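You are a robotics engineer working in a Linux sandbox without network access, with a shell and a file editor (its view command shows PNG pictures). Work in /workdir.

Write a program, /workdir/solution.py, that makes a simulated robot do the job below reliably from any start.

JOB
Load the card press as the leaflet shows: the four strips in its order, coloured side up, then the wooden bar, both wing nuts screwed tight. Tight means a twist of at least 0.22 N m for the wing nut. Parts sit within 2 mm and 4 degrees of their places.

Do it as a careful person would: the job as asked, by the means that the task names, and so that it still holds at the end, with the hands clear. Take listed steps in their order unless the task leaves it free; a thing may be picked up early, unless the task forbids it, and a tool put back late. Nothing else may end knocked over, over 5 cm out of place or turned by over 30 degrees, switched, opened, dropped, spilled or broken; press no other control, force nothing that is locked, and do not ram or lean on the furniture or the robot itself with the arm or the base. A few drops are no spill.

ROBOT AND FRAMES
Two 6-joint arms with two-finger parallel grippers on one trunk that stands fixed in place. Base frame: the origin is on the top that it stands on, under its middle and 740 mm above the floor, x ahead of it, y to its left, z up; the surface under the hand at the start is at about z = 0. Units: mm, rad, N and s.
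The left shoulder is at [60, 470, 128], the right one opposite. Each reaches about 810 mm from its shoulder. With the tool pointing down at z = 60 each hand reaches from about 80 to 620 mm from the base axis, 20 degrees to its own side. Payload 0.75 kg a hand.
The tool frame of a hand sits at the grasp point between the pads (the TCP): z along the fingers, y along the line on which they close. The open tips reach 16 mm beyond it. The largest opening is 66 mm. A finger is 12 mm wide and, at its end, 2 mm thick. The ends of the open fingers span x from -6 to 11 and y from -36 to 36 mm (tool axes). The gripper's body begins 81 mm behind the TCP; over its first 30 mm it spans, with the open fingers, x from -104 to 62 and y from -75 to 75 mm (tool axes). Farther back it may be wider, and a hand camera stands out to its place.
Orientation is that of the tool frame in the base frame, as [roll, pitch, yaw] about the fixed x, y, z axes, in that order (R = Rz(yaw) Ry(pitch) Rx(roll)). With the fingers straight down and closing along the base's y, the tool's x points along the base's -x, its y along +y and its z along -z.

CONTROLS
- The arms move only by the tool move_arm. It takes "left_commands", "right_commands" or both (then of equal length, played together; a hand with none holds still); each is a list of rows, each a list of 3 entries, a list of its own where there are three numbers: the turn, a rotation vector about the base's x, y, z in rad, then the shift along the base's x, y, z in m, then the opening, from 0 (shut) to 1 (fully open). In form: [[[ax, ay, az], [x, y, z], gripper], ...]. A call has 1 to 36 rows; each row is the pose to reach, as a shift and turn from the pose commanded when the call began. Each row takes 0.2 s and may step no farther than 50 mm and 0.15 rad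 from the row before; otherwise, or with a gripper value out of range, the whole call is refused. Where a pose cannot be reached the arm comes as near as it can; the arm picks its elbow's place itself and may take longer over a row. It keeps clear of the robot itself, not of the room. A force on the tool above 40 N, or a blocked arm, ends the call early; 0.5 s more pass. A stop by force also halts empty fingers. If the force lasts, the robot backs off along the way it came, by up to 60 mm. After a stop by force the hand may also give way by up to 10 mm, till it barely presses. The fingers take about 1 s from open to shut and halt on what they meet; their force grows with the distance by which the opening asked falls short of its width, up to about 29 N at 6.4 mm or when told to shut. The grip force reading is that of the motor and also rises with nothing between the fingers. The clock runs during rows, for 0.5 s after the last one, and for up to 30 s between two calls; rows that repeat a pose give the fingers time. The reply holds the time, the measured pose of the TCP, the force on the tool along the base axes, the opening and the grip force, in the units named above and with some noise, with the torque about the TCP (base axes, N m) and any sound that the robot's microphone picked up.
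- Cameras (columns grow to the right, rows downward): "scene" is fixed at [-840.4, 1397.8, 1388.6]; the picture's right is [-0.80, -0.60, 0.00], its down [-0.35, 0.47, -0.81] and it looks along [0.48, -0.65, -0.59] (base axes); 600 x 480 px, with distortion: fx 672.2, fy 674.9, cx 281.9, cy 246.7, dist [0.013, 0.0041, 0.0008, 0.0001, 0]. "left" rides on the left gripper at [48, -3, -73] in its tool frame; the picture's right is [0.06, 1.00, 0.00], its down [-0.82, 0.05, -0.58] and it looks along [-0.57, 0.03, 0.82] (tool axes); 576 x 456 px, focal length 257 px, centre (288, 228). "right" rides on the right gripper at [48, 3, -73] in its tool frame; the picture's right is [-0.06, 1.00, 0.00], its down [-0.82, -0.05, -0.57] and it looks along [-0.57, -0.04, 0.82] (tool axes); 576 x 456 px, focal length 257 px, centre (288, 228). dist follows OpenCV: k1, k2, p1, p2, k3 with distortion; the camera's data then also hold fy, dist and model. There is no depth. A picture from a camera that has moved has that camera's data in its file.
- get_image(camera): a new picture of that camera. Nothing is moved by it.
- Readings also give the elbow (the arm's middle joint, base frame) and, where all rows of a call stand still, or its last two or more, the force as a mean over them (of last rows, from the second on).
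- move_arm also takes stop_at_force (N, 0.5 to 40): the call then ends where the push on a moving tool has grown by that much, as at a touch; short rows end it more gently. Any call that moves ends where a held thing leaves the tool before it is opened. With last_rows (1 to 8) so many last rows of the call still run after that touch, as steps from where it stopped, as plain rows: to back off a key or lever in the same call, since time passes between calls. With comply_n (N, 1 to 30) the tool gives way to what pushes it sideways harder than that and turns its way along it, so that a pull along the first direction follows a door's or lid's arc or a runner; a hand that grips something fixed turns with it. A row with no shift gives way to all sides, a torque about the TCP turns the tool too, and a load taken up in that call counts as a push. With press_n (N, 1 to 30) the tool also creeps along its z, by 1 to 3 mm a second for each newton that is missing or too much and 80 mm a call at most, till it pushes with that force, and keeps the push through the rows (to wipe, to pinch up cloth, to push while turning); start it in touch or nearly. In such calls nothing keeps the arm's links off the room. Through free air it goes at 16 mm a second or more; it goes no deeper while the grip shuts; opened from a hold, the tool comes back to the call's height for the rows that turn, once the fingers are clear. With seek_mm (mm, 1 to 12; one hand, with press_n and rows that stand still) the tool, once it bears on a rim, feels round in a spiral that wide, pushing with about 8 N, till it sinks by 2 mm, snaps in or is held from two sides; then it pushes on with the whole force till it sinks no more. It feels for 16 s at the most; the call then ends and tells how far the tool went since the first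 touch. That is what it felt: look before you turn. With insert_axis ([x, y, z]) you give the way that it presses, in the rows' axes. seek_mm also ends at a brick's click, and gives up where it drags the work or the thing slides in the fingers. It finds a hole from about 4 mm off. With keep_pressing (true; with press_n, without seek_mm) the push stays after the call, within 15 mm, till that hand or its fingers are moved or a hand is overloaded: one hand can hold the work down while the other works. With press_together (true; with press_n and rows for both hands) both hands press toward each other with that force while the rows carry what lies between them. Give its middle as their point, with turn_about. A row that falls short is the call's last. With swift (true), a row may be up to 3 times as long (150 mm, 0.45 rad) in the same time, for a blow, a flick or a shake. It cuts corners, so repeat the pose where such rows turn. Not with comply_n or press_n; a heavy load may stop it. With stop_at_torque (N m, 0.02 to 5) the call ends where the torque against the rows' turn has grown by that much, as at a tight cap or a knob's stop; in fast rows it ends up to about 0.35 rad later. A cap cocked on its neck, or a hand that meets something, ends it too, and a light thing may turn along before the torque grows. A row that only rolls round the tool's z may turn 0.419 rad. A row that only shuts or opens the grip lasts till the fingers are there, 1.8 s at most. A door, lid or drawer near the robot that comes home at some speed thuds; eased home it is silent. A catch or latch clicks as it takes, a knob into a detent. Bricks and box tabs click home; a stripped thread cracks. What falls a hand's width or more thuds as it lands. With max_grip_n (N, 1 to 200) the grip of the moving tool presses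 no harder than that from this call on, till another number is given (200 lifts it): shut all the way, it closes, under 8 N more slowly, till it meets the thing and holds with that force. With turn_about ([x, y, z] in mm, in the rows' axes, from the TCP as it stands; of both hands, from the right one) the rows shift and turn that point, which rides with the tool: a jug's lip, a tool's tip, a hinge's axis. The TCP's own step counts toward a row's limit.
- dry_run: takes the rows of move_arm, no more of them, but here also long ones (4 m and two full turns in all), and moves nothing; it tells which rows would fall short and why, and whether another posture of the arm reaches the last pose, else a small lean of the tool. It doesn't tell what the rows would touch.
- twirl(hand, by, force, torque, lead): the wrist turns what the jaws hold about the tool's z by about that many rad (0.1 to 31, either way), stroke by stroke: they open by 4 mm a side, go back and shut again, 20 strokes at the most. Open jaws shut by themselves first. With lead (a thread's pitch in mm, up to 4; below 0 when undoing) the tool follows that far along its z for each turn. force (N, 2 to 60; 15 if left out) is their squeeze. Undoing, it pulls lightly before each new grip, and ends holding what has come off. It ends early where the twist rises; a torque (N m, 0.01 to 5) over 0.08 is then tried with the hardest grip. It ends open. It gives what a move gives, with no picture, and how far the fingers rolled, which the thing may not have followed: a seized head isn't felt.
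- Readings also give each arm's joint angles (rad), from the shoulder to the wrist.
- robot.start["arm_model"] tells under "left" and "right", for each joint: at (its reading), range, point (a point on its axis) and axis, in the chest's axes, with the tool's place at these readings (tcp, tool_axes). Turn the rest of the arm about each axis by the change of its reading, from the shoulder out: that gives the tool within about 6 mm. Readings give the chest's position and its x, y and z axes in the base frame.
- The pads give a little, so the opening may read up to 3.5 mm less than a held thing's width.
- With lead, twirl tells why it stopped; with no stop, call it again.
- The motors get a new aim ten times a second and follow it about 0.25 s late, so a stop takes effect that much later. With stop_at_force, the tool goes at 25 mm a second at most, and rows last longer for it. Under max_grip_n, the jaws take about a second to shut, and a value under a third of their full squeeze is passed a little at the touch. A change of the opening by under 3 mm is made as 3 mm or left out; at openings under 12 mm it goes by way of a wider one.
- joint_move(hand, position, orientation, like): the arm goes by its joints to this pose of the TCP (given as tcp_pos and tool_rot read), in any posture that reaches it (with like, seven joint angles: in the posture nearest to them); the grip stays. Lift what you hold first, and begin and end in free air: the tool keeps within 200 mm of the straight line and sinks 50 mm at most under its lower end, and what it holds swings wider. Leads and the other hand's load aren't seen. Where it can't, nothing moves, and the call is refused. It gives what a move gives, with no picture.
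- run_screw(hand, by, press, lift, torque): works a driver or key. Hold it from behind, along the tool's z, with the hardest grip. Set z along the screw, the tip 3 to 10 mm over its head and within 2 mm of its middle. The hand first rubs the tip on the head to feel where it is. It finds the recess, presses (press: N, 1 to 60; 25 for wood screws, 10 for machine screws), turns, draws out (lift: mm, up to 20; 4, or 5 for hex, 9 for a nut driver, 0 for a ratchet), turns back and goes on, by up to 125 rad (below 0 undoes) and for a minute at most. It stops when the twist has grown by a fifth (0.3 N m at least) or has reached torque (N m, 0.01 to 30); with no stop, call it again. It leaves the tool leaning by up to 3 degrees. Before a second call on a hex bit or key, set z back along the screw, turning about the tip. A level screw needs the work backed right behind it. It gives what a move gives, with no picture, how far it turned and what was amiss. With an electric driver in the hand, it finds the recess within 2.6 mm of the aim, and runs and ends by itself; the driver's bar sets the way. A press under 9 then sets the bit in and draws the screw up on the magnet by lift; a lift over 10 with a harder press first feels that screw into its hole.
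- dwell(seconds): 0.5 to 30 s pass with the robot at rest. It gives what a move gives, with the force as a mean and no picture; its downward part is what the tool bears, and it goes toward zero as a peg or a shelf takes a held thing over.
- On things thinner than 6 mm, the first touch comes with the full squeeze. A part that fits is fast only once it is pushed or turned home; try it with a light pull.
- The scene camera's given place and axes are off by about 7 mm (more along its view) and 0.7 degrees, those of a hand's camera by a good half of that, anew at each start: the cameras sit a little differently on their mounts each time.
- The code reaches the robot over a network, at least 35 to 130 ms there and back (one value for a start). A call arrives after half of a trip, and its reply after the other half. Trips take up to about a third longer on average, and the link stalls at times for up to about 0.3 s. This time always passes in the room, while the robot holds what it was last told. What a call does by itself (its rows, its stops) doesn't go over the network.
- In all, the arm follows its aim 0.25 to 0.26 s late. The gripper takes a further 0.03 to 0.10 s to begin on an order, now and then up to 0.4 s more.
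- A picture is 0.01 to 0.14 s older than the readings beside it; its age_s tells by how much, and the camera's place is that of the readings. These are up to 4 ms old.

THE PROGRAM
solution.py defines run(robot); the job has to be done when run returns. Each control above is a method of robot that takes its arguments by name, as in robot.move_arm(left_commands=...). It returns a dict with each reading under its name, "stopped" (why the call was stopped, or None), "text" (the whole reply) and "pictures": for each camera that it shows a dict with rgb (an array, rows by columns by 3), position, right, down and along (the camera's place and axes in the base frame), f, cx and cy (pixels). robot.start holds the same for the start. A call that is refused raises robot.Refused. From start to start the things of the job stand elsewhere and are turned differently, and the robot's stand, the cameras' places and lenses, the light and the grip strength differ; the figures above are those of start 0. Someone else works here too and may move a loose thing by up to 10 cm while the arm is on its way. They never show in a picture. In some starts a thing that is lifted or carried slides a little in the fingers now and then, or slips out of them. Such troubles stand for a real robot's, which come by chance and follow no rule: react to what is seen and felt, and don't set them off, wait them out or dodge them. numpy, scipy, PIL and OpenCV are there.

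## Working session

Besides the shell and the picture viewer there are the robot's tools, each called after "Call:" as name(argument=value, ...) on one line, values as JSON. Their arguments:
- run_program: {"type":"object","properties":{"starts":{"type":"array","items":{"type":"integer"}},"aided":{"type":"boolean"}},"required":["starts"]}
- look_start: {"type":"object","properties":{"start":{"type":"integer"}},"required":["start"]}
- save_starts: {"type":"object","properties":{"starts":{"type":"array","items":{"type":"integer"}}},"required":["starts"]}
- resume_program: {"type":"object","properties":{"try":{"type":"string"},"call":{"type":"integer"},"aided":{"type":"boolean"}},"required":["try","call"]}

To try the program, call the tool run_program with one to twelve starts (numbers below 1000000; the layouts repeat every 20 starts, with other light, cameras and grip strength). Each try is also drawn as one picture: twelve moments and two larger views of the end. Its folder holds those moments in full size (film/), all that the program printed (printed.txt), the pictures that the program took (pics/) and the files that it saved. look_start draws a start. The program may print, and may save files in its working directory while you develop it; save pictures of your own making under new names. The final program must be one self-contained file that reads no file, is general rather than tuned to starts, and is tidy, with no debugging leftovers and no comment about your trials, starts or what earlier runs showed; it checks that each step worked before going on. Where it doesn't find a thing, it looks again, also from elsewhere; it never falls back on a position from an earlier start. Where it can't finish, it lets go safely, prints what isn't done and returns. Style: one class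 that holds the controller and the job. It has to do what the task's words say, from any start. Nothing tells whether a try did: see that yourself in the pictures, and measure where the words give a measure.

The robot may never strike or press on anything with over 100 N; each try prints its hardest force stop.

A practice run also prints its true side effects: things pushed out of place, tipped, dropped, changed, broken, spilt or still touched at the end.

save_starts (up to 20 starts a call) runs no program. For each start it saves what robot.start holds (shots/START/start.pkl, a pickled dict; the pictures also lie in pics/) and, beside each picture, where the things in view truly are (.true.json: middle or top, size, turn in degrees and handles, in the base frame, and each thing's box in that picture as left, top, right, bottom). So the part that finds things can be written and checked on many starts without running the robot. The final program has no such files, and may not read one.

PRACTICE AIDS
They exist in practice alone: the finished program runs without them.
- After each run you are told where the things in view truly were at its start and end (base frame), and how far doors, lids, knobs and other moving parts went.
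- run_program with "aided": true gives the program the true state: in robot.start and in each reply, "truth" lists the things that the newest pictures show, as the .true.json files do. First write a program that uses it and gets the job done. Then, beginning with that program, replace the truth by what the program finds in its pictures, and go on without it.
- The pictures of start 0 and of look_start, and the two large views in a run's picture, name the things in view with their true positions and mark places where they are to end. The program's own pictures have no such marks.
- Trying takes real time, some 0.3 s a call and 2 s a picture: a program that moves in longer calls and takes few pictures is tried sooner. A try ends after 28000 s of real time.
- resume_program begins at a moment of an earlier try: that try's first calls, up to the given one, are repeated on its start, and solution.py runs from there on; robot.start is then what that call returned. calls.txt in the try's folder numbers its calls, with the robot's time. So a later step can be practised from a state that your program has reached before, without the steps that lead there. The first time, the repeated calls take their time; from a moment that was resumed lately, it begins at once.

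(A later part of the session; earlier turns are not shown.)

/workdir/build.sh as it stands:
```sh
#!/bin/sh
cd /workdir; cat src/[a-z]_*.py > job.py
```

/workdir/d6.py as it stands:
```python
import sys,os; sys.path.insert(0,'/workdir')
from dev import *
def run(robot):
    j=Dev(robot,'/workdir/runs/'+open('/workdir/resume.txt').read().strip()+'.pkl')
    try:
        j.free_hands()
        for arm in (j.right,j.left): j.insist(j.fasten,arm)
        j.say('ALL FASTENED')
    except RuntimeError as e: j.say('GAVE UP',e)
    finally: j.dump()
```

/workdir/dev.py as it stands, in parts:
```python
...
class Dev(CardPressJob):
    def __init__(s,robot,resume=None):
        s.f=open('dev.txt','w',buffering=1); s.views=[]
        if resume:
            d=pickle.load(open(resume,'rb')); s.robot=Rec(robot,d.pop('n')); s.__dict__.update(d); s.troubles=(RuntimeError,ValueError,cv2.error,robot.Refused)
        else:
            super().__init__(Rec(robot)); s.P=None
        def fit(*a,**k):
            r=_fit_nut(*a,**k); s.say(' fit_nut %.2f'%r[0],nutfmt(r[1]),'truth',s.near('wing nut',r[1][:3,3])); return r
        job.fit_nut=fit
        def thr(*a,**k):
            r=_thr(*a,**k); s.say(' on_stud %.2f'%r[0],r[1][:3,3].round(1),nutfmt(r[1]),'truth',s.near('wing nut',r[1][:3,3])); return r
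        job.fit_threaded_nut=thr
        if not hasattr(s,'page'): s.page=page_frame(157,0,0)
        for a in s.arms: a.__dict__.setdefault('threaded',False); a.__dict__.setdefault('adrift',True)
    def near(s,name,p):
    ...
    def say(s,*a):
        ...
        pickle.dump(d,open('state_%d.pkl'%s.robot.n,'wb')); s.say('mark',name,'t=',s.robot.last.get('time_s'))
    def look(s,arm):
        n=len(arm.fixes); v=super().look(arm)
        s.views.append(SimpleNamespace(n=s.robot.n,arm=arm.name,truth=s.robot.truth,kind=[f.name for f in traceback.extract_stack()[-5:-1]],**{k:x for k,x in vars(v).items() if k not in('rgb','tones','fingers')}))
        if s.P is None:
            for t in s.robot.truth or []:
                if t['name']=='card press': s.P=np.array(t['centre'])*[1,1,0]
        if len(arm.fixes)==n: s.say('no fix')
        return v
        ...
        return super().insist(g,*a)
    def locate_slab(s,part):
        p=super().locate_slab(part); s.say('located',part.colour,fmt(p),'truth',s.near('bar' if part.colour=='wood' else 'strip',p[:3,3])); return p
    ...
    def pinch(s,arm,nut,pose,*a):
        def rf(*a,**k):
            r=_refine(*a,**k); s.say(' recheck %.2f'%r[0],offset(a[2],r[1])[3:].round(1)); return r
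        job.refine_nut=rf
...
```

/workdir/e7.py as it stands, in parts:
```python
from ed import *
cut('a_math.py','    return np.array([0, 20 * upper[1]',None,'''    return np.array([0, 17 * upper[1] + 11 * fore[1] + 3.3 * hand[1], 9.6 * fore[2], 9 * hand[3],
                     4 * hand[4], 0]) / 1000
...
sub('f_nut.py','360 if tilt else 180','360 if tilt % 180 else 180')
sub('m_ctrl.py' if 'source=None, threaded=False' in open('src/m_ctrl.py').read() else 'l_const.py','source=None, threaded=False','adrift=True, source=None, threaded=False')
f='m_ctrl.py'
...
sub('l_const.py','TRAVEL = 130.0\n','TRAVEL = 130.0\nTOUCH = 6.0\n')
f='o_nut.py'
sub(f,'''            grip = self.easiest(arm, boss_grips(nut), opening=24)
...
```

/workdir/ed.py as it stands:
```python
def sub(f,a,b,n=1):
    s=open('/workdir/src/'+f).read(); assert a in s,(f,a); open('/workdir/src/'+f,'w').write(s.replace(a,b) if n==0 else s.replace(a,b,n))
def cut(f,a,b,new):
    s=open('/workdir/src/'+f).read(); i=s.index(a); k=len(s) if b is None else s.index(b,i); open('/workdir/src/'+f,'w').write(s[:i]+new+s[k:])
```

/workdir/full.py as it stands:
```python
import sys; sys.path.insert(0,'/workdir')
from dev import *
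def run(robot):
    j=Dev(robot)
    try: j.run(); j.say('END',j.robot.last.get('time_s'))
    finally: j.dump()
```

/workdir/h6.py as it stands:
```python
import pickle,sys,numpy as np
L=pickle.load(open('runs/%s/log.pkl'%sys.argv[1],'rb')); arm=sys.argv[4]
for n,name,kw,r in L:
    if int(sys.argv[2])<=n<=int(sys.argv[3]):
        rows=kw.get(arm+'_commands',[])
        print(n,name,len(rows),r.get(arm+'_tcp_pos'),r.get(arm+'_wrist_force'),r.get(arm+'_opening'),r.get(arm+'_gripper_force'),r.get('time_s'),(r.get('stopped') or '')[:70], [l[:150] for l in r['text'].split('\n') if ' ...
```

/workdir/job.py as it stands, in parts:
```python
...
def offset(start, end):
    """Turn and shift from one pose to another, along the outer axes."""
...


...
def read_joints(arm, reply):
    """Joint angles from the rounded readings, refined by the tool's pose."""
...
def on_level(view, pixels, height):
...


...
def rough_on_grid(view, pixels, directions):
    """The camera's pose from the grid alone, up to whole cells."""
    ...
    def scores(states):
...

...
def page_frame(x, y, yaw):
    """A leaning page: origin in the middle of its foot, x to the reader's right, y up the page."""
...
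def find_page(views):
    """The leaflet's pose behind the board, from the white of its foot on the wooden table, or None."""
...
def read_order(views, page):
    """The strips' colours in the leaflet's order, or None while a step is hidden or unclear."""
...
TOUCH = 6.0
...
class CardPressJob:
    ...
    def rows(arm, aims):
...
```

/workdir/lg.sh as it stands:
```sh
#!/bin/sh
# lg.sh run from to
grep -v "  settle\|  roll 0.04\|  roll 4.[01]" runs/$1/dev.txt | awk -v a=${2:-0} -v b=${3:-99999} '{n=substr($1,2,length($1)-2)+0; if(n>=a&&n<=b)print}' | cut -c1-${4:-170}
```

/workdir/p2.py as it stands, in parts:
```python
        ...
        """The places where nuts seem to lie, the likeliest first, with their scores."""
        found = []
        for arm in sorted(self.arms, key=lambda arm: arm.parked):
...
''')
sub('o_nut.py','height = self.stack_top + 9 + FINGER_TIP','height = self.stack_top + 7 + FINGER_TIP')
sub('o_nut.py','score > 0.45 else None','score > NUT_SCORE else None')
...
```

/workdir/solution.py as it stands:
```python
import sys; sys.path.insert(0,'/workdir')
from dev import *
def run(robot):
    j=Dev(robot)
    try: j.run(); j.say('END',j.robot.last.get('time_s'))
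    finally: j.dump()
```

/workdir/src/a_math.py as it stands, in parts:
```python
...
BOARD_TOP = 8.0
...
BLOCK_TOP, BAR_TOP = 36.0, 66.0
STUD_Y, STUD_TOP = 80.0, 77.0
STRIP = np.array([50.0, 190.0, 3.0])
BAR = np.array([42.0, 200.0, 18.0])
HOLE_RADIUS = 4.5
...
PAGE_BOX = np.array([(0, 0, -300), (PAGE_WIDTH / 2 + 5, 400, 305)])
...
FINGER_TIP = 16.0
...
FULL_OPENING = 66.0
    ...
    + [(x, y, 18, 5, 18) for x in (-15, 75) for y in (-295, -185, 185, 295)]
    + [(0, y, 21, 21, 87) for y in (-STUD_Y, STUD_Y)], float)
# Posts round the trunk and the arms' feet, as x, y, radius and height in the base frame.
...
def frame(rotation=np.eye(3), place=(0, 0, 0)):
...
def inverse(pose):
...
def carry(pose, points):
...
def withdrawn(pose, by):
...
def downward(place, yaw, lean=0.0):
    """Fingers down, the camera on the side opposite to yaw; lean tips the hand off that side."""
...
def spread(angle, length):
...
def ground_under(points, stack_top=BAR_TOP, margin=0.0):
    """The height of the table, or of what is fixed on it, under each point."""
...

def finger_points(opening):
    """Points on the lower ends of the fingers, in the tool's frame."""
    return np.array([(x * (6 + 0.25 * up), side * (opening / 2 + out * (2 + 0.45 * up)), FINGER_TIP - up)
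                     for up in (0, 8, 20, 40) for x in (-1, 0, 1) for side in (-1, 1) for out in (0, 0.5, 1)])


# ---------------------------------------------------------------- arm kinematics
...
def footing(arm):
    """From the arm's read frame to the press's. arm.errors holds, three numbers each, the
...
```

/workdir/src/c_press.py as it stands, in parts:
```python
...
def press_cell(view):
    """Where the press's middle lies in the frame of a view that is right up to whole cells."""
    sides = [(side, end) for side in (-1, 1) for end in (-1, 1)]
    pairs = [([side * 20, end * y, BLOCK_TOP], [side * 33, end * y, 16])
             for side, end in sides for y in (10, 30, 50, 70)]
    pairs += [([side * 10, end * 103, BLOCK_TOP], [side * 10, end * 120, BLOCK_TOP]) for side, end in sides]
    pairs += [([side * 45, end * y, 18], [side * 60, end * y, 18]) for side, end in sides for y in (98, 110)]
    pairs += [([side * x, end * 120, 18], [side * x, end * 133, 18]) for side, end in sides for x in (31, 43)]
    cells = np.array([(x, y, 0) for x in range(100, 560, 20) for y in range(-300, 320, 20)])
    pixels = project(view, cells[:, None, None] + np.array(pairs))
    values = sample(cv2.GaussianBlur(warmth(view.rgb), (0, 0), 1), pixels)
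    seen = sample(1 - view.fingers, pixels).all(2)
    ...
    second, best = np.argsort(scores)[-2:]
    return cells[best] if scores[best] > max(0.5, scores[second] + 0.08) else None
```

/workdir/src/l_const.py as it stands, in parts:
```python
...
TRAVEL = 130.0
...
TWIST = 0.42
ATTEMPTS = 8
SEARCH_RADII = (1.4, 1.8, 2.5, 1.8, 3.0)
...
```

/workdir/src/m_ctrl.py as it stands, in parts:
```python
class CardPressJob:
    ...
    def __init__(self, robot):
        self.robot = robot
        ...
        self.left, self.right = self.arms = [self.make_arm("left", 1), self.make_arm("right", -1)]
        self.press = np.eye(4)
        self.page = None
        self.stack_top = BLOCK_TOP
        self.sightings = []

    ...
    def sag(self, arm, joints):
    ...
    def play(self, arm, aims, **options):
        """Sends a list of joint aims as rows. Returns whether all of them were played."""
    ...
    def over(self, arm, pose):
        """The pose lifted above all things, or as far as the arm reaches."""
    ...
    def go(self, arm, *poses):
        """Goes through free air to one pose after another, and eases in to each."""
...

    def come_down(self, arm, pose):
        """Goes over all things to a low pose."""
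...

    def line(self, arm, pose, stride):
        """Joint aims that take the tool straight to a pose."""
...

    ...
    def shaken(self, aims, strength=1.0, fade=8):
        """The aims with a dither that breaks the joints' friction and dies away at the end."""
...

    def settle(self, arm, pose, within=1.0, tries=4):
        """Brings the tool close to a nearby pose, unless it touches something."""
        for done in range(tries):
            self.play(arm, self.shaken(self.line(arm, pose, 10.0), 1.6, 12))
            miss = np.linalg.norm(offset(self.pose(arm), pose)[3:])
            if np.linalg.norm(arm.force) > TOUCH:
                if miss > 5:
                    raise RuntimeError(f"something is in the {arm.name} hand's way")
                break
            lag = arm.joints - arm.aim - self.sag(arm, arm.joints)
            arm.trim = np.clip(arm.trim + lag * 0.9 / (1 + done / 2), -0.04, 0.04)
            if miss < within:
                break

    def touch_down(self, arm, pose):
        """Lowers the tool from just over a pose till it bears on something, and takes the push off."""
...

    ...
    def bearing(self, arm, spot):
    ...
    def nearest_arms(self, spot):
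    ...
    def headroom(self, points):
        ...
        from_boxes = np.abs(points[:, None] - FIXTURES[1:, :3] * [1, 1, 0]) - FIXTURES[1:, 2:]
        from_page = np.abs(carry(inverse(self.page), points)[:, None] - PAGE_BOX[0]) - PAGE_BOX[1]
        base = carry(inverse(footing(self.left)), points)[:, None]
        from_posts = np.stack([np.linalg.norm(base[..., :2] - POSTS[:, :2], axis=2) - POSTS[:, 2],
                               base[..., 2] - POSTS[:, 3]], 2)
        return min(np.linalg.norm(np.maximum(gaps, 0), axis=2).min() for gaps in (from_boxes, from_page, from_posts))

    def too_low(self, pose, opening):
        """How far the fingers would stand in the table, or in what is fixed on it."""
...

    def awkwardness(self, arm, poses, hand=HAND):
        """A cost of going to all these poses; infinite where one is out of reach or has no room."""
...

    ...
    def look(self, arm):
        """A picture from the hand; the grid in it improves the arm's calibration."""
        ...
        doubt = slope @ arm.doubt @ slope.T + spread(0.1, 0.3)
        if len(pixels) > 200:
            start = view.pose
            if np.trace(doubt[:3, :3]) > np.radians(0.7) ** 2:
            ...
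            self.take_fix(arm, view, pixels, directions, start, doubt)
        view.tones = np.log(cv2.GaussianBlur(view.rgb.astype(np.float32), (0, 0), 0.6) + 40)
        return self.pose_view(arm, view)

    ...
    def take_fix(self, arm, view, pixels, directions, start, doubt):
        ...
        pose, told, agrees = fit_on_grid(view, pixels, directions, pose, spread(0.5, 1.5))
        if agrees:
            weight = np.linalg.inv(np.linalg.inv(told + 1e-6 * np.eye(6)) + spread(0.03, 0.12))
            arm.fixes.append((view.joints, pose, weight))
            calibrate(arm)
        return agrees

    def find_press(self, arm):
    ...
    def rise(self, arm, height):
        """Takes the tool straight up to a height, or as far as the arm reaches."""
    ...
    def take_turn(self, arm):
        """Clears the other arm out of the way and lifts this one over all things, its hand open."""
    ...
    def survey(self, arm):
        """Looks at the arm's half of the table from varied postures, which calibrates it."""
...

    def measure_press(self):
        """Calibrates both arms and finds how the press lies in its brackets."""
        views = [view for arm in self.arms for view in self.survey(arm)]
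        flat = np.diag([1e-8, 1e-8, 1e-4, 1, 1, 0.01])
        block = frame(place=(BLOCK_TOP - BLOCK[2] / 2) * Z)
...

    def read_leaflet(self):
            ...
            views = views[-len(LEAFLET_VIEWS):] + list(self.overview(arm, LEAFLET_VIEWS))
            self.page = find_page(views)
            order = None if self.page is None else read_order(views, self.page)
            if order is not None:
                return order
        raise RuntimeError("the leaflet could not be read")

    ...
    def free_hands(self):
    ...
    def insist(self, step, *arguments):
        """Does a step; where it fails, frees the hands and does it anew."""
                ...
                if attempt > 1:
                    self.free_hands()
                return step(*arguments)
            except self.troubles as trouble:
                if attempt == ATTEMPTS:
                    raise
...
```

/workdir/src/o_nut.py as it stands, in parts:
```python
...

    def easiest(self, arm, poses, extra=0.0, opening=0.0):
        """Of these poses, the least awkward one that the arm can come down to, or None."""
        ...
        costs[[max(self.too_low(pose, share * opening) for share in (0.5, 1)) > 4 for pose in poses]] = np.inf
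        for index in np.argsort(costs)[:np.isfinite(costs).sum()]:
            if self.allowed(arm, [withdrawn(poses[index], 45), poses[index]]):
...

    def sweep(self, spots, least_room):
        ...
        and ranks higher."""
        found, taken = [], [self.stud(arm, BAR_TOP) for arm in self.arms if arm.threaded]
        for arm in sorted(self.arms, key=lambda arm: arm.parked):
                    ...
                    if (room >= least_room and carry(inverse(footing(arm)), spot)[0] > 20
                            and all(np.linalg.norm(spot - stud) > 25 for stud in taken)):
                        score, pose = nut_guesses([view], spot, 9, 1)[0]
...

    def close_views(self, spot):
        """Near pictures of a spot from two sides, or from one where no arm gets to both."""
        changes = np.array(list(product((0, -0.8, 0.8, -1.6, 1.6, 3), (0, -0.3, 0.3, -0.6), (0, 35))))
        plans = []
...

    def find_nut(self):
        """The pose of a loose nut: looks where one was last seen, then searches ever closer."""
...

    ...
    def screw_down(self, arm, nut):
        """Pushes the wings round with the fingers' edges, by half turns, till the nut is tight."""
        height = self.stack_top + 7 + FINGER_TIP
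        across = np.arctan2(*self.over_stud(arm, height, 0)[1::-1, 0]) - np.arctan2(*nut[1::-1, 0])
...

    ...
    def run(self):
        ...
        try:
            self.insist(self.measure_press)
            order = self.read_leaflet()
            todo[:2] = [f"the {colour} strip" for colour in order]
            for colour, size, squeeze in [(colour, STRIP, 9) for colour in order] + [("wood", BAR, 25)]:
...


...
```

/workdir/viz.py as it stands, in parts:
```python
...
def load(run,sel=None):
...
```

```bash
cd /workdir; cat > e8.py <<'E'
from ed import *
f='c_press.py'
cut(f,'    """Where the press','    cells = ','''    """Where the press's middle lies in the frame of a view that is right up to whole cells.

    Each mark is a spot on the wooden block or brackets, a grey spot beside it, and their height."""
    marks = [(10, 103, 10, 120, BLOCK_TOP), (45, 98, 60, 98, 18), (45, 110, 60, 110, 18), (45, 104, 45, 80, 18),
             (31, 120, 31, 133, 18), (43, 120, 43, 133, 18), (33, 120, 14, 120, 18)]
    pairs = [([side * x, end * y, z], [side * grey_x, end * grey_y, z])
             for (x, y, grey_x, grey_y, z), side, end in product(marks, (-1, 1), (-1, 1))]
''')
sub(f,'max(0.5, scores[second] + 0.08)','max(0.5, scores[second] + 0.15)')
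f='a_math.py'
cut(f,'def finger_points','\n\n# -----','''def finger_points(opening):
    """Points all over the fingers, in the tool's frame."""
    up, across, out, side = np.array(list(product((0, 8, 20, 32, 44, 56, 68, 80), np.linspace(-1, 1, 5),
                                                  np.linspace(0, 1, 4), (-1, 1)))).T
    return np.c_[across * (6 + 0.25 * up), side * (opening / 2 + out * (2 + 0.5 * up)), FINGER_TIP - up]
''')
sub(f,'STUD_Y, STUD_TOP = 80.0, 77.0\n','STUD_Y, STUD_TOP = 80.0, 77.0\nNUT_RADIUS, NUT_TOP = 21.0, 87.0\n')
sub(f,'(0, y, 21, 21, 87)','(0, y, NUT_RADIUS, NUT_RADIUS, NUT_TOP)')
sub('l_const.py','ATTEMPTS = 8','ATTEMPTS = 12')
c='l_const.py' if 'self.page = None' in open('src/l_const.py').read() else 'm_ctrl.py'
sub(c,'''        self.press = np.eye(4)
        self.page = None
''','''        self.press = self.page = None
        self.calibrated = False
''')
f='m_ctrl.py'
cut(f,'        from_page = ','        from_posts','''        base = carry(inverse(footing(self.left)), points)[:, None]
        from_page = np.abs(carry(inverse(self.page), base) - PAGE_BOX[0]) - PAGE_BOX[1]
''')
cut(f,'    def too_low','    def awkwardness','''    def too_low(self, pose, opening, margin=1.0):
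        """How far the fingers would stand in the table, in what is fixed on it or in a fitted nut."""
        points = carry(pose, finger_points(opening))
        ground = ground_under(points, self.stack_top, margin)
        for stud in self.fitted_studs():
            ground[np.linalg.norm((points - stud)[:, :2], axis=1) < NUT_RADIUS + margin] = NUT_TOP
        return (ground - points[:, 2]).max()

    def fitted_studs(self):
        return [self.stud(arm, BAR_TOP) for arm in self.arms if arm.threaded]

''')
cut(f,'        if len(pixels) > 200:\n            start','        view.tones','''        sure = np.trace(doubt[:3, :3]) < np.radians(0.7) ** 2
        if len(pixels) > 200 and not (sure and self.take_fix(arm, view, pixels, directions, view.pose, doubt)):
            self.take_fix(arm, view, pixels, directions, rough_on_grid(view, pixels, directions), spread(0.7, 1.5))
''')
sub(f,'''        if agrees:
            weight''','''        if agrees:
            spot = np.median(on_level(view, pixels, BOARD_TOP), axis=0)
            if self.calibrated and np.linalg.norm((carry(pose @ inverse(view.pose), spot) - spot)[:2]) > 2.5:
                self.calibrated = False
                raise RuntimeError("the board has shifted")
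            weight''')
sub(f,'''    def measure_press(self):
        """Calibrates both arms and finds how the press lies in its brackets."""
        views = [view for arm in self.arms for view in self.survey(arm)]
''','''    def get_bearings(self):
        views = [view for arm in self.arms for view in self.survey(arm)]
        if self.press is None:
            self.measure_press(views)
        self.calibrated = True

    def measure_press(self, views):
        """Finds how the press lies in its brackets."""
''')
sub(f,'''            self.page = find_page(views)
            order = None if self.page is None else read_order(views, self.page)
            if order is not None:
''','''            page = find_page(views)
            order = None if page is None else read_order(views, page)
            if order is not None:
                self.page = inverse(footing(self.left)) @ page
''')
sub(f,'''                    self.free_hands()
                return step''','''                    self.free_hands()
                if not self.calibrated:
                    self.get_bearings()
                return step''')
f='o_nut.py'
cut(f,'    def easiest','        for index in','''    def easiest(self, arm, poses, extra=0.0, opening=0.0, room=-4.0):
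        """Of these poses, the least awkward one that the arm can come down to with its hand open and
        at which the fingers have that much room, or None."""
        def cramped(pose):
            return (self.too_low(withdrawn(pose, 45), FULL_OPENING, 6) > -6
                    or max(self.too_low(pose, share * opening, max(room, 1)) for share in (0.5, 1)) > -room)

        costs = np.array([np.inf if cramped(pose) else self.awkwardness(arm, [withdrawn(pose, 45), pose])
                          for pose in poses]) + extra
''')
sub(f,'found, taken = [], [self.stud(arm, BAR_TOP) for arm in self.arms if arm.threaded]','found = []')
sub(f,'for stud in taken)','for stud in self.fitted_studs())')
cut(f,'        changes = np.array(list(product((0, -0.8','    def find_nut','''        changes = np.array(list(product((0, -0.8, 0.8, -1.6, 1.6, 3), (0, -0.3, 0.3, -0.6), (0, 20, 40))))
        plans = []
        for arm in self.nearest_arms(spot):
            self.take_turn(arm)
            poses = [self.easiest(arm, [downward([*spot[:2], ground_under(spot) + 54 + higher],
                                                 self.bearing(arm, spot) + aside + swing, lean + back)
                                        for swing, back, higher in changes],
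                                  np.abs(changes) @ [0.8, 2, 0.1], FULL_OPENING, 8)
                     for lean, aside in ((0.4, -0.5), (-0.1, 0.5))]
            plans.append((arm, [pose for pose in poses if pose is not None]))
            if len(plans[-1][1]) == 2:
                break
        arm, poses = max(plans, key=lambda plan: len(plan[1]))
        self.take_turn(arm)
        views = []
        for pose in poses:
            self.come_down(arm, withdrawn(pose, 45), pose)
            views.append(self.look(arm))
        return views

''')
sub(f,'''            self.insist(self.measure_press)
            order = self.read_leaflet()
''','''            order = self.insist(self.read_leaflet)
''')
cut('m_ctrl.py','    def come_down','    def line','''    def come_down(self, arm, *poses):
        """Goes over all things to low poses."""
        self.rise(arm, TRAVEL)
        self.go(arm, self.over(arm, poses[0]), *poses)

''')
E
python3 e8.py && ./build.sh && python3 -c "import dev"; grep -n "press" src/n_slab.py src/o_nut.py | head; ./lg.sh 038_start53 0 9999 170 | grep -B6 -A8 TROUBLE;  ./lg.sh 038_start47 0 9999 170 | grep -B8 -A4 TROUBLE
```

```text
src/n_slab.py:26:        return self.press @ frame(turn(np.pi * (arm.side > 0) * Z), (bottom + part.size[2] / 2) * Z)
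src/n_slab.py:186:        holes = carry(inverse(self.press) @ pose, [[0, y, -part.size[2] / 2] for y in (-STUD_Y, STUD_Y)])
src/o_nut.py:191:        return carry(self.press, [0, arm.side * STUD_Y, height])
src/o_nut.py:309:                with suppress(*self.troubles):
[269]   roll 4.80 wound 2.39 T [-0.04 -0.1   0.05] F [-2.1 -4.3 -4.3] at [  0.  -80.5  89.7] 14.8
[270]   boss 14.8 at [ -0.  -80.4  89.8] F [ -0.4  -1.3 -13.5]
[272] started [  0.78 -80.22  68.98] F [2.8 5.5 1. ]
[272] mark screw t= 609.2
[277]  on_stud 0.63 [  0.5 -79.7  72.9] [  0.6 -80.   82.9] yaw -83 tilt 1 roll -81 span 106 truth [  0. -80.  83.] yaw 105 tilt 0 z [72.0, 93.0]
[283]   roll 2.85 wound 2.05 T [-0.02 -0.04  0.06] F [-0.1  0.   0.2] at [  1.2 -81.9  88.8] 24.1
[303] TROUBLE something is in the right hand's way
[305] mark fasten right t= 701.5
[309]  on_stud 0.58 [  0.3 -79.8  70.7] [  0.4 -79.7  80.7] yaw 27 tilt 1 roll 52 span 169 truth [  0. -80.  80.] yaw 168 tilt 0 z [70.0, 90.0]
[315]   roll 3.96 wound 2.04 T [-0.03 -0.08  0.07] F [-1.  -3.  -1.7] at [  2.  -81.8  88.5] 23.2
[344] TEXT ['stopped in row 32 (right hand): the torque grew by the amount asked; the commanded pose is now the measured one']
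[361]  on_stud 0.57 [  0.1 -80.   66.7] [  0.1 -80.   76.7] yaw -168 tilt 0 roll 58 span 161 truth [  0. -80.  76.] yaw -20 tilt 0 z [66.0, 86.0]
[361] mark fasten left t= None
[366]  on_stud 0.10 [-2.3 78.5 71.8] [-1.1 79.8 81.7] yaw 47 tilt 10 roll 49 span 6 truth [  0. -80.  76.] yaw -20 tilt 0 z [66.0, 86.0]
[375]  fit_nut 0.73 [-143.  -343.8   16.3] yaw -27 tilt 88 roll -18 span 62 truth [-143. -344.   16.] yaw 62 tilt 90 z [2.0, 29.0]
[340] plan [-115.    0.    8.] 330.0 2.7s
[343]  recheck 0.81 [-0.1 -0.1  1.8]
[351] pinch right miss [-0.5 -0.1  0.3] [ 0.2 -0.   0. ] F [-1.   0.2 -0.6] open 8.6 22.0 
[358] set_down miss [0.1 0.6 0.9] [0.5 0.  0.2] F [0.8 3.5 0.1] open 8.6 22.3 
[369]  fit_nut 0.58 [-116.9   -1.2   18.2] yaw 147 tilt 1 roll 24 span -99 truth [-117.   -1.   18.] yaw 81 tilt 0 z [8.0, 28.0]
[374]  recheck 0.75 [-0.5 -1.8 -0.1]
[383] pinch left miss [0.3 0.7 0.9] [ 0.1 -0.   0.1] F [-0.2  1.1 -0.3] open 0.0 26.0 
[383]   boss 0.0 at [-116.4   -0.6   26.6] F [-0.2  1.1 -0.3]
[383] TROUBLE the wing nut is not in the fingers
[385] mark fasten left t= 911.8
[391]  on_stud 0.10 [ 1.3 79.  75.1] [ 0.3 80.3 85. ] yaw 128 tilt 9 roll -41 span 178 truth [  0. -80.  76.] yaw -30 tilt 0 z [66.0, 86.0]
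[400]  fit_nut 0.09 [-120.9   -1.6   18.6] yaw 5 tilt 4 roll 25 span 121 truth [-97. -58.  18.] yaw 82 tilt 0 z [8.0, 28.0]
[418] sightings ['0.92 [-98. -58.]', '0.42 [  -9. -126.]', '0.31 [-244.  366.]']
```

```bash
cd /workdir; awk '{n=substr($1,2,length($1)-2)+0; if(n>=277&&n<=305)print}' runs/038_start53/dev.txt | cut -c1-170; python3 h6.py 038_start53 292 304 right | cut -c1-150; python3 - <<'E'
import pickle,glob,numpy as np
# sideways force and miss at the ends of strokes
import re
for d in sorted(glob.glob('/workdir/runs/038*')):
    L=[l for l in open(d+'/dev.txt') if re.search(r'roll [2-4]\.\d\d wound',l) and 'roll 4.80' not in l]
    F=np.array([[float(x) for x in re.findall(r'F \[(.*?)\]',l)[0].split()] for l in L]); P=np.array([[float(x) for x in re.findall(r'at \[(.*?)\]',l)[0].split()] for l in L])
    m=np.hypot(P[:,0],abs(P[:,1])-80)
    print(d[-7:],len(L),'force max %.1f'%np.linalg.norm(F,axis=1).max(),'miss mean %.1f max %.1f'%(m.mean(),m.max()),'z',P[:,2].min(),P[:,2].max())
E
```

```text
[277]  on_stud 0.63 [  0.5 -79.7  72.9] [  0.6 -80.   82.9] yaw -83 tilt 1 roll -81 span 106 truth [  0. -80.  83.] yaw 105 tilt 0 z [72.0, 93.0]
[281]   settle 3 [-0.2 -0.3 -0.2] [-0.2  0.1  0.1]
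[283]   roll 2.85 wound 2.05 T [-0.02 -0.04  0.06] F [-0.1  0.   0.2] at [  1.2 -81.9  88.8] 24.1
[287]   roll 4.10 wound 2.05 T [ 0.04 -0.01  0.06] F [-1.3 -2.1 -2.1] at [  1.6 -82.   89.3] 23.8
[291]   roll 4.10 wound 2.05 T [ 0.   -0.03  0.06] F [-1.4 -3.7 -1. ] at [  1.4 -82.1  89.1] 24.3
[296]   settle 3 [0.1 0.1 2.9] [ 0.2 -0.1 -0.2]
[298]   roll 4.09 wound 2.04 T [-0.02  0.02  0.06] F [3.2 2.8 0.7] at [  0.4 -81.2  84. ] 24.1
[303] TROUBLE something is in the right hand's way
[305] mark fasten right t= 701.5
292 move_arm 3 [347.3, 13.0, 85.2] [0.9, 1.2, -0.1] 65.8 0.1 664.0  []
293 move_arm 11 [348.3, 13.7, 88.9] [0.2, 1.8, 1.2] 65.8 0.0 666.9  []
294 move_arm 13 [346.3, 14.8, 89.9] [0.7, 0.1, 0.7] 65.8 0.1 670.1  []
295 move_arm 13 [346.6, 13.8, 83.7] [2.2, 3.6, 0.8] 65.8 0.1 673.2  []
296 move_arm 13 [346.2, 13.8, 82.7] [2.0, 3.1, 0.2] 65.8 0.1 676.4  []
297 move_arm 3 [346.0, 13.5, 82.8] [0.6, 0.8, -0.4] 24.1 0.1 678.2  []
298 move_arm 32 [346.6, 12.6, 80.6] [3.2, 2.8, 0.7] 24.1 0.3 685.1  []
299 move_arm 3 [346.1, 12.9, 80.8] [0.3, 0.4, -0.8] 65.8 0.1 686.9  []
300 move_arm 11 [347.3, 12.9, 81.9] [3.2, 4.0, 0.0] 65.8 0.0 689.7  []
301 move_arm 13 [346.2, 13.3, 84.0] [-1.1, -1.3, -1.3] 65.8 0.2 692.9  []
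302 move_arm 13 [346.0, 14.0, 88.7] [-1.0, -0.1, 0.1] 65.8 0.1 696.0  []
303 move_arm 13 [345.7, 14.0, 79.4] [3.7, 5.6, 0.0] 65.8 0.0 699.2  []
304 move_arm 3 [345.7, 14.0, 79.5] [3.2, 5.8, 1.1] 65.8 0.1 700.4  []
start47 23 force max 4.4 miss mean 2.1 max 3.3 z 87.9 90.9
start48 22 force max 3.1 miss mean 2.1 max 2.8 z 89.7 91.1
start49 22 force max 4.2 miss mean 2.3 max 3.2 z 88.0 91.6
start50 22 force max 4.1 miss mean 2.2 max 3.5 z 88.0 90.9
start51 22 force max 6.5 miss mean 2.2 max 2.8 z 88.0 91.0
start52 22 force max 3.6 miss mean 1.8 max 2.9 z 88.2 91.7
start53 22 force max 5.6 miss mean 2.4 max 3.0 z 84.0 92.0
start54 22 force max 2.8 miss mean 2.3 max 3.1 z 87.7 90.5
start55 11 force max 2.3 miss mean 1.8 max 2.3 z 89.9 91.1
start56 23 force max 5.9 miss mean 2.3 max 3.6 z 88.5 91.0
```

```bash
cd /workdir; python3 - <<'E'
import glob,re,numpy as np
np.set_printoptions(suppress=True,linewidth=200,precision=1)
for d in sorted(glob.glob('/workdir/runs/038*')+glob.glob('/workdir/runs/035*')):
    R=[(int(re.findall(r'\[(\d+)\]',l)[0]),int(re.findall(r'settle (\d+)',l)[0]),[float(x) for x in re.findall(r'settle \d+ \[(.*?)\]',l)[0].split()]) for l in open(d+'/dev.txt') if '  settle' in l]
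    m=np.array([np.linalg.norm(r[2]) for r in R]); k=np.argsort(-m)[:4]
    print(d[-11:],len(R),'calls %.1f'%np.mean([r[1] for r in R]),'p50 %.1f p90 %.1f'%(np.median(m),np.percentile(m,90)),[(R[i][0],R[i][1],R[i][2]) for i in k])
E
cat > k19.py <<'E'
from job import *
import pickle,glob,re,sys
np.set_printoptions(suppress=True,linewidth=200,precision=1)
d='runs/'+sys.argv[1]
S=pickle.load(open(max(glob.glob(d+'/state_*.pkl'),key=lambda f:int(re.findall(r'\d+',f)[-1])),'rb'))
arm=S['arms'][sys.argv[4]=='right']; prev=None
for n,name,kw,r in pickle.load(open(d+'/log.pkl','rb')):
    if int(sys.argv[2])<=n<=int(sys.argv[3]) and name!='get_image':
        j=read_joints(arm,r); rows=kw.get(arm.name+'_commands')
        print(n,len(rows),'shift',np.array(rows[-1][1])*1000,'dj',None if prev is None else (j-prev)*1000,r[arm.name+'_wrist_force'],r['time_s']); prev=j
E
python3 k19.py 038_start53 277 304 right
```

```text
035_start37 30 calls 2.2 p50 1.2 p90 2.3 [(155, 3, [1.2, 0.7, 3.6]), (79, 3, [0.3, 0.5, 3.4]), (72, 3, [1.1, 0.4, 2.1]), (265, 3, [0.7, 1.8, 1.3])]
035_start39 40 calls 2.0 p50 0.9 p90 1.7 [(583, 3, [0.9, 0.2, 1.9]), (502, 3, [-0.4, 2.0, 0.2]), (607, 3, [0.7, 0.1, 1.9]), (248, 3, [0.5, -0.5, 1.6])]
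035_start41 32 calls 2.0 p50 1.1 p90 2.5 [(126, 3, [-0.1, 0.6, 2.9]), (232, 3, [-0.2, -0.4, 2.8]), (98, 3, [-0.6, 1.3, 2.1]), (299, 3, [0.0, -0.0, 2.5])]
035_start45 34 calls 2.2 p50 1.2 p90 2.7 [(122, 3, [1.9, -2.8, 0.7]), (68, 3, [2.6, -0.3, 2.0]), (472, 3, [-2.0, 1.3, -1.8]), (370, 4, [-1.4, -0.1, -2.4])]
038_start47 32 calls 2.1 p50 1.1 p90 2.5 [(435, 3, [0.6, -0.6, 4.5]), (167, 3, [-0.2, -0.7, 3.0]), (458, 3, [-1.9, 1.7, -0.8]), (143, 3, [1.1, -1.9, 1.3])]
038_start48 32 calls 1.8 p50 0.8 p90 1.4 [(91, 3, [-0.5, -0.4, 2.5]), (157, 1, [-0.6, -1.5, -0.1]), (80, 1, [1.4, 0.4, -0.2]), (143, 3, [0.8, 1.0, 0.7])]
038_start49 30 calls 1.9 p50 1.0 p90 1.9 [(117, 3, [-0.2, -1.7, 2.3]), (268, 3, [0.9, -1.8, 1.1]), (245, 3, [1.2, -1.8, -0.5]), (377, 3, [1.8, -0.5, -0.2])]
038_start50 32 calls 1.8 p50 0.8 p90 1.4 [(167, 3, [-0.4, 0.9, 1.7]), (143, 3, [1.0, 1.4, -0.2]), (133, 1, [1.3, 0.4, -0.1]), (358, 2, [0.4, 0.1, 1.3])]
038_start51 32 calls 2.1 p50 1.0 p90 2.4 [(410, 3, [0.1, 1.9, 2.9]), (272, 3, [-0.6, -0.5, -3.3]), (299, 3, [-0.6, 0.2, -2.6]), (252, 3, [1.2, 0.8, 1.9])]
038_start52 30 calls 1.9 p50 0.9 p90 1.4 [(358, 3, [0.1, -0.1, 2.4]), (136, 1, [0.7, -1.4, -0.2]), (118, 3, [0.6, -0.7, 1.2]), (287, 2, [0.6, -0.1, 1.3])]
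038_start53 35 calls 2.1 p50 0.9 p90 2.6 [(393, 3, [1.4, 1.6, 7.2]), (267, 1, [-0.1, -0.4, -4.5]), (296, 3, [0.1, 0.1, 2.9]), (258, 3, [1.3, 1.7, 1.6])]
038_start54 33 calls 2.2 p50 1.0 p90 2.2 [(456, 3, [-0.3, -1.1, -6.1]), (460, 4, [-0.4, -0.6, -2.8]), (95, 3, [-1.4, 0.4, -2.0]), (257, 4, [0.9, -1.9, -0.6])]
038_start55 55 calls 2.1 p50 0.7 p90 1.7 [(760, 2, [0.3, -1.0, 6.1]), (678, 2, [0.8, -0.9, 3.3]), (786, 3, [0.2, 0.1, 3.0]), (91, 3, [-0.2, -1.2, 2.1])]
038_start56 39 calls 1.9 p50 1.0 p90 1.5 [(506, 3, [0.2, -1.2, 4.3]), (480, 4, [0.3, 1.5, 1.4]), (414, 3, [-0.7, 0.9, 1.3]), (476, 3, [1.5, 0.8, -0.2])]
278 1 shift [-0.  0. -0.] dj None [1.3, 1.2, 0.6] 619.0
279 16 shift [  0.8   0.4 -31. ] dj [  -1.6  -13.9  143.     1.  -117.2   -2.4] [0.2, -0.9, -1.1] 622.7
280 13 shift [-1.  -0.3 -1. ] dj [  1.3 -10.   23.9   3.9 -10.    5.9] [-0.5, -0.8, -1.4] 625.9
281 13 shift [0.7 0.4 0.3] dj [-0.4  1.4 -4.7 -2.8 -3.9 -0.4] [2.2, 2.9, -0.2] 629.2
282 3 shift [0. 0. 0.] dj [ 0.1  0.9 -1.8 -0.4  5.7 -0.1] [0.0, -1.5, -0.8] 630.8
283 22 shift [ 0.  -0.1  0. ] dj [  -2.9   -3.6    8.1   -1.2   -4.6 2848.8] [-0.1, 0.0, 0.2] 635.8
284 3 shift [0. 0. 0.] dj [ 0.7  0.7  2.1  0.3 -2.3  1. ] [-2.1, -2.9, -1.7] 637.5
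285 11 shift [-0.1  0.1 -0. ] dj [    0.4     0.4    -3.8    -0.3     3.  -4076.4] [-0.9, -3.2, -0.7] 640.3
286 3 shift [0. 0. 0.] dj [ -0.1  -1.2  -1.2  -0.6  -2.6 -11.1] [0.9, 0.6, 0.0] 642.0
287 32 shift [ 0.1 -0.1  0. ] dj [  -1.4   -1.5    4.1   -0.5    0.7 4086.3] [-1.3, -2.1, -2.1] 649.0
288 3 shift [0. 0. 0.] dj [ 0.3 -0.3 -0.1  4.7 -0.7  1.8] [0.6, 0.3, 0.3] 650.8
289 11 shift [-0.1  0.1 -0. ] dj [    0.1     0.5    -5.5    -3.8     2.  -4075.7] [-1.2, -2.2, -0.6] 653.5
290 3 shift [0. 0. 0.] dj [-0.  -1.3  4.9 -0.3 -6.1 -6.8] [1.3, 2.3, -0.1] 655.3
291 32 shift [ 0.1 -0.1  0. ] dj [  -0.5    0.8    1.9    0.2    4.6 4085.7] [-1.4, -3.7, -1.0] 662.2
292 3 shift [0. 0. 0.] dj [ 0.3 -1.1  3.5  3.5 -7.4  3.9] [0.9, 1.2, -0.1] 664.0
293 11 shift [-0.1  0.1 -0. ] dj [    0.5     0.5   -12.8    -4.5     7.2 -4073.8] [0.2, 1.8, 1.2] 666.9
294 13 shift [-0.  -0.1 -0.1] dj [  4.2   3.3  -9.5  -0.2   8.1 -17.7] [0.7, 0.1, 0.7] 670.1
295 13 shift [-0.  -0.7 -3.8] dj [-3.1  3.7 13.3  4.9 -9.7 -6.4] [2.2, 3.6, 0.8] 673.2
296 13 shift [-0.2  0.1  1.1] dj [ 1.3  5.2 -6.3 -1.5  5.8 -1. ] [2.0, 3.1, 0.2] 676.4
297 3 shift [0. 0. 0.] dj [ 0.2  0.6 -1.6 -0.4  3.   0. ] [0.6, 0.8, -0.4] 678.2
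298 32 shift [ 0.1 -0.1  0. ] dj [  -2.8   -2.1   11.2    3.4   -8.3 4084.2] [3.2, 2.8, 0.7] 685.1
299 3 shift [0. 0. 0.] dj [ 0.1  0.5 -1.6  2.5  1.7  9.1] [0.3, 0.4, -0.8] 686.9
300 11 shift [-0.1  0.1 -0. ] dj [   -0.2    -1.4    -0.9    -5.3    -1.4 -4095. ] [3.2, 4.0, 0.0] 689.7
301 13 shift [0.  0.  1.3] dj [  1.6  -1.3  -4.4   1.5   5.4 -10.5] [-1.1, -1.3, -1.3] 692.9
302 13 shift [0.  0.6 1.5] dj [  1.9  -1.2 -13.3  -2.8  10.3  11.9] [-1.0, -0.1, 0.1] 696.0
303 13 shift [ 0.2  0.  -1.8] dj [ -0.    2.1  27.1   1.2 -25.1  -5.7] [3.7, 5.6, 0.0] 699.2
304 3 shift [0. 0. 0.] dj [-0.  -0.4  0.6 -0.  -0.8  0. ] [3.2, 5.8, 1.1] 700.4
```

```bash
cd /workdir; cat > e9.py <<'E'
from ed import *
cut('m_ctrl.py','    def settle','    def touch_down','''    def settle(self, arm, pose, within=1.0, tries=4):
        """Brings the tool close to a nearby pose, with further tries while it is far off."""
        for done in range(1, tries + 3):
            self.play(arm, self.shaken(self.line(arm, pose, 10.0), 1.6, 12))
            miss, push = np.linalg.norm(offset(self.pose(arm), pose)[3:]), np.linalg.norm(arm.force)
            if miss > 5 and push > 1.5 * TOUCH:
                raise RuntimeError(f"something is in the {arm.name} hand's way")
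            if push < TOUCH:
                lag = arm.joints - arm.aim - self.sag(arm, arm.joints)
                arm.trim = np.clip(arm.trim + lag * 1.4 / (1 + done), -0.04, 0.04)
            if miss < (within if done < tries else 3):
                break

''')
sub('o_nut.py','height = self.stack_top + 7 + FINGER_TIP','height = self.stack_top + 9 + FINGER_TIP')
s=open('dev.py').read()
s=s.replace("        if not hasattr(s,'page'): s.page=page_frame(157,0,0)\n","        if not hasattr(s,'calibrated'): s.calibrated=True; s.page=inverse(footing(s.left))@s.page\n")
s=s.replace("    def locate_slab(s,part):","    def get_bearings(s):\n        s.say('SURVEY'); super().get_bearings(); s.say('surveyed',[carry(inverse(footing(a)),[0,0,0]) for a in s.arms])\n    def locate_slab(s,part):")
s=s.replace("    def look(s,arm):\n        n=len(arm.fixes); v=super().look(arm)\n","    def look(s,arm):\n        n=len(arm.fixes)\n        try: v=super().look(arm)\n        except RuntimeError as e: s.say('LOOK',e); raise\n")
open('dev.py','w').write(s)
E
python3 e9.py && ./build.sh && python3 -c "import dev"; sed -i 's/for arm in (j.right,j.left): j.insist/for arm in (j.right,j.left)[int(j.right.threaded):]: j.insist/' d6.py; cp d6.py solution.py; echo 038_start55/state_512 > resume.txt; ls runs/038_start55/*.pkl | tr '\n' ' '
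```

```text
runs/038_start55/log.pkl runs/038_start55/state_0.pkl runs/038_start55/state_100.pkl runs/038_start55/state_124.pkl runs/038_start55/state_148.pkl runs/038_start55/state_172.pkl runs/038_start55/state_245.pkl runs/038_start55/state_256.pkl runs/038_start55/state_321.pkl runs/038_start55/state_350.pkl runs/038_start55/state_379.pkl runs/038_start55/state_435.pkl runs/038_start55/state_512.pkl runs/038_start55/state_53.pkl runs/038_start55/state_600.pkl runs/038_start55/state_627.pkl runs/038_start55/state_681.pkl runs/038_start55/state_707.pkl runs/038_start55/state_75.pkl runs/038_start55/state_763.pkl runs/038_start55/state_791.pkl runs/038_start55/views.pkl 
```

Call:
resume_program(try="038_start55", call=512, aided=true)

```text
start 55: the program ran to its end; ended at 1467 s after 132 calls; force stops 0; side effects: none; picture: runs/039_start55/film.png
truly, at the start (base frame, mm): card strip middle [224.0, -245.0, 20.0], turned -90.0 degrees; card strip middle [314.0, 235.0, 20.0], turned -90.0 degrees; card strip middle [224.0, 235.0, 20.0], turned -90.0 degrees; card strip middle [314.0, -245.0, 20.0], turned -90.0 degrees; press bar middle [139.0, 235.0, 17.0], turned -90.0 degrees; wing nut middle [143.0, -5.0, 16.0], turned -79.0 degrees; wing nut middle [92.0, -276.0, 16.0], turned -3.0 degrees; leaflet middle [489.0, -5.0, 133.0], turned -90.0 degrees; card press middle [239.0, -5.0, 43.0], turned -90.0 degrees; press board middle [219.0, -5.0, 9.0], turned -90.0 degrees
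truly, at the end (base frame, mm): card strip middle [239.0, -4.0, 37.0], turned -90.0 degrees; card strip middle [240.0, -5.0, 40.0], turned -90.0 degrees; card strip middle [240.0, -5.0, 43.0], turned -90.0 degrees; card strip middle [239.0, -4.0, 46.0], turned -90.0 degrees; press bar middle [239.0, -5.0, 57.0], turned -90.0 degrees; wing nut middle [239.0, -85.0, 76.0], turned 4.0 degrees; wing nut middle [239.0, 75.0, 76.0], turned -135.0 degrees; card press middle [239.0, -5.0, 43.0], turned -90.0 degrees; press board middle [219.0, -5.0, 9.0], turned -90.0 degrees; leaflet middle [489.0, -5.0, 133.0], turned -90.0 degrees
```

```bash
cd /workdir; d=$(ls runs | tail -1); echo $d; grep -v "mark\|  roll" runs/$d/dev.txt | cut -c1-170; echo 038_start55/state_600 > resume.txt
```

```text
039_start55
[517]  on_stud 0.07 [ 0.5 78.3 76.3] [ 0.1 78.5 86.3] yaw 149 tilt 3 roll 47 span 106 truth [  0. -80.  76.] yaw 4 tilt 0 z [66.0, 86.0]
[526]  fit_nut 0.10 [-140.5  -69.4   16.6] yaw -179 tilt 98 roll 19 span -92 truth [-78. -84.  18.] yaw 155 tilt 0 z [8.0, 28.0]
[544] sightings ['1.01 [-78. -86.]', '0.49 [-43. 348.]', '0.47 [ -10. -128.]', '0.41 [-130. -357.]', '0.34 [-173. -348.]', '0.33 [-25. 130.]']
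[552]  fit_nut 0.65 [-78.1 -84.1  18.1] yaw -68 tilt 1 roll -47 span 155 truth [-78. -84.  18.] yaw 155 tilt 0 z [8.0, 28.0]
[557]  recheck 0.74 [ 2.3 -1.2 -0.3]
[561]   settle 3 [ 0.8  0.2 -0.4] [-0.2 -0.3 -0.1]
[565]   settle 4 [ 0.3 -0.4 -1.8] [-0.  -0.   0.1]
[566] pinch left miss [ 0.  -1.9  0.8] [-0.6 -0.  -0.1] F [ 1.  -3.   2.9] open 15.1 23.6 
[566]   boss 15.1 at [-78.2 -85.9  26.4] F [ 1.  -3.   2.9]
[567]   boss 15.1 at [-78.1 -86.7 122.6] F [-1.   5.4 -1.8]
[569]   boss 15.1 at [  1.1  77.6 108.4] F [ 0.1 -1.3 -0.4]
[571]   settle 2 [-0.4  0.2  0.5] [ 0.  -0.1  0. ]
[572]  feel 1.4 miss [ 0.1  0.4 -3.2] [-0.3 -0.2  0.2] F [-1.1  3.4  4.4] open 15.1 23.8 
[574]   boss 15.1 at [-1.5 80.7 93.5] F [ 1.1 -3.6 -9.4]
[576] started [ 1.65 78.82 73.83] F [ 0.8 -2.5  0.3]
[581]  on_stud 0.55 [-0.3 80.4 72.8] [-0.3 80.4 82.8] yaw -148 tilt 0 roll 35 span 157 truth [ 0. 81. 82.] yaw -23 tilt 0 z [72.0, 93.0]
[585]   settle 3 [-0.2  0.4  1.3] [-0.  -0.2 -0.2]
[627] TEXT ['stopped in row 31 (left hand): the torque grew by the amount asked; the commanded pose is now the measured one']
[644]  on_stud 0.55 [ 0.2 79.5 66.4] [ 0.3 80.  76.4] yaw 78 tilt 3 roll 56 span 45 truth [ 0. 80. 76.] yaw -135 tilt 0 z [66.0, 86.0]
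[644] ALL FASTENED
```

Call:
resume_program(try="038_start55", call=600, aided=true)

```text
start 55: the program ran to its end; ended at 1684 s after 147 calls; force stops 0; side effects: none; picture: runs/040_start55/film.png
truly, at the start (base frame, mm): card strip middle [224.0, -245.0, 20.0], turned -90.0 degrees; card strip middle [314.0, 235.0, 20.0], turned -90.0 degrees; card strip middle [224.0, 235.0, 20.0], turned -90.0 degrees; card strip middle [314.0, -245.0, 20.0], turned -90.0 degrees; press bar middle [139.0, 235.0, 17.0], turned -90.0 degrees; wing nut middle [143.0, -5.0, 16.0], turned -79.0 degrees; wing nut middle [92.0, -276.0, 16.0], turned -3.0 degrees; leaflet middle [489.0, -5.0, 133.0], turned -90.0 degrees; card press middle [239.0, -5.0, 43.0], turned -90.0 degrees; press board middle [219.0, -5.0, 9.0], turned -90.0 degrees
truly, at the end (base frame, mm): card strip middle [240.0, 9.0, 37.0], turned -90.0 degrees; card strip middle [242.0, 8.0, 40.0], turned -90.0 degrees; card strip middle [242.0, 8.0, 43.0], turned -90.0 degrees; card strip middle [240.0, 9.0, 46.0], turned -90.0 degrees; press bar middle [241.0, 8.0, 57.0], turned -90.0 degrees; wing nut middle [241.0, -72.0, 76.0], turned 1.0 degrees; wing nut middle [241.0, 88.0, 76.0], turned -133.0 degrees; card press middle [241.0, 8.0, 43.0], turned -90.0 degrees; press board middle [221.0, 8.0, 9.0], turned -90.0 degrees; leaflet middle [489.0, -5.0, 133.0], turned -90.0 degrees
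Trying again: the board has shifted
```

```bash
cd /workdir; d=$(ls runs | tail -1); echo $d; grep -v "mark\|  roll\|settle" runs/$d/dev.txt | cut -c1-170
```

```text
040_start55
[603] LOOK the board has shifted
[603] TROUBLE the board has shifted
[605] SURVEY
[642] surveyed [array([238.67,   8.32,  -0.7 ]), array([248.07,   7.68,  -1.9 ])]
[647]  on_stud 0.07 [ 0.8 79.7 76.7] [ 0.4 79.4 86.7] yaw -142 tilt 3 roll -20 span 108 truth [  2. -66.  76.] yaw 1 tilt 0 z [66.0, 86.0]
[656]  fit_nut 0.65 [-78.1 -84.7  18.3] yaw -173 tilt 1 roll 58 span 154 truth [-77. -72.  18.] yaw 155 tilt 0 z [8.0, 28.0]
[661]  recheck 0.73 [ 1.8 -0.7 -0.1]
[669] pinch left miss [-0.9 -0.4  0.4] [-0.1  0.1  0.2] F [ 0.7 -1.4  0.2] open 15.1 23.3 
[669]   boss 15.1 at [-78.8 -85.1  26.1] F [ 0.7 -1.4  0.2]
[670]   boss 15.1 at [-79.  -84.  124.7] F [ 0.8  1.9 -1.7]
[672]   boss 15.1 at [ -0.   75.2 107.6] F [ 0.7 -1.7  0.3]
[675]  feel 1.4 miss [ 0.4  1.2 -3.5] [-0.2 -0.   0.2] F [-1.4  4.9  0.5] open 15.1 23.8 
[677]   boss 15.1 at [ 0.1 80.4 91.5] F [  0.8  -2.7 -12.4]
[679] started [ 1.89 79.44 73.45] F [ 1.2 -1.3 -0.2]
[684]  on_stud 0.56 [ 0.1 80.5 73.1] [-0.  80.6 83.1] yaw 174 tilt 1 roll 75 span 159 truth [ 1. 94. 82.] yaw -21 tilt 0 z [72.0, 93.0]
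[730] TEXT ['stopped in row 31 (left hand): the torque grew by the amount asked; the commanded pose is now the measured one']
[747]  on_stud 0.58 [ 0.6 79.9 66.5] [ 0.6 80.1 76.5] yaw 100 tilt 1 roll 37 span 47 truth [ 2. 93. 76.] yaw -133 tilt 0 z [66.0, 86.0]
[747] ALL FASTENED
```

```bash
cd /workdir; ./build.sh; python3 - <<'E'
import re,ast
s=open('job.py').read(); t=ast.parse(s)
names=[n.name for n in ast.walk(t) if isinstance(n,ast.FunctionDef)]
for n in t.body:
    if isinstance(n,ast.Assign):
        names+=[x.id for x in ast.walk(n.targets[0]) if isinstance(x,ast.Name)]
print('unused',[n for n in names if len(re.findall(r'\b%s\b'%n,s))<2])
print('long',[(i+1,len(l)) for i,l in enumerate(s.split('\n')) if len(l)>120])
for f in ast.walk(t):
    if isinstance(f,ast.FunctionDef):
        used={x.id for x in ast.walk(f) if isinstance(x,ast.Name) and isinstance(x.ctx,ast.Load)}
        st={x.id for x in ast.walk(f) if isinstance(x,ast.Name) and isinstance(x.ctx,ast.Store)}|{a.arg for a in f.args.args}
        u=st-used-{'_'}
        if u: print(f.name,u)
print(len(s.split('\n')))
E
python3 -m pyflakes job.py 2>&1 | head -3; python3 -m pycodestyle --max-line-length=120 job.py 2>&1 | head -5; grep -n -B3 "^def \|^class \|^[A-Z_]* = " job.py | grep -A1 -B2 "^[0-9]*:def \|^[0-9]*:DITHER" | awk 'NR<0'; python3 - <<'E'
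L=open('/workdir/job.py').read().split('\n')
for i,l in enumerate(L):
    if l.startswith(('def ','class ','# ---','DITHER')) and not (L[i-1]=='' and (L[i-2]=='' or L[i-2].startswith('# ---'))): print('blank?',i+1,l)
E
sed -i "s/offset(a\[2\],r\[1\])\[3:\].round(1))/(carry(r[1],NUT_MIDDLE)-carry(a[2],NUT_MIDDLE)).round(1))/" dev.py; cp full.py solution.py
```

```text
unused ['__init__']
long []
pose {'self'}
sag {'self'}
posture {'self'}
between {'self'}
shaken {'self'}
bearing {'self'}
1860
python3.13: No module named pyflakes
python3.13: No module named pycodestyle
blank? 236 # ---------------------------------------------------------------- pictures
blank? 471 def plan_view(view, image, height, step):
blank? 637 def nut_solids():
blank? 850 DITHER = np.array([9, 20, -16, 5, 6, 10]) / 1000
```

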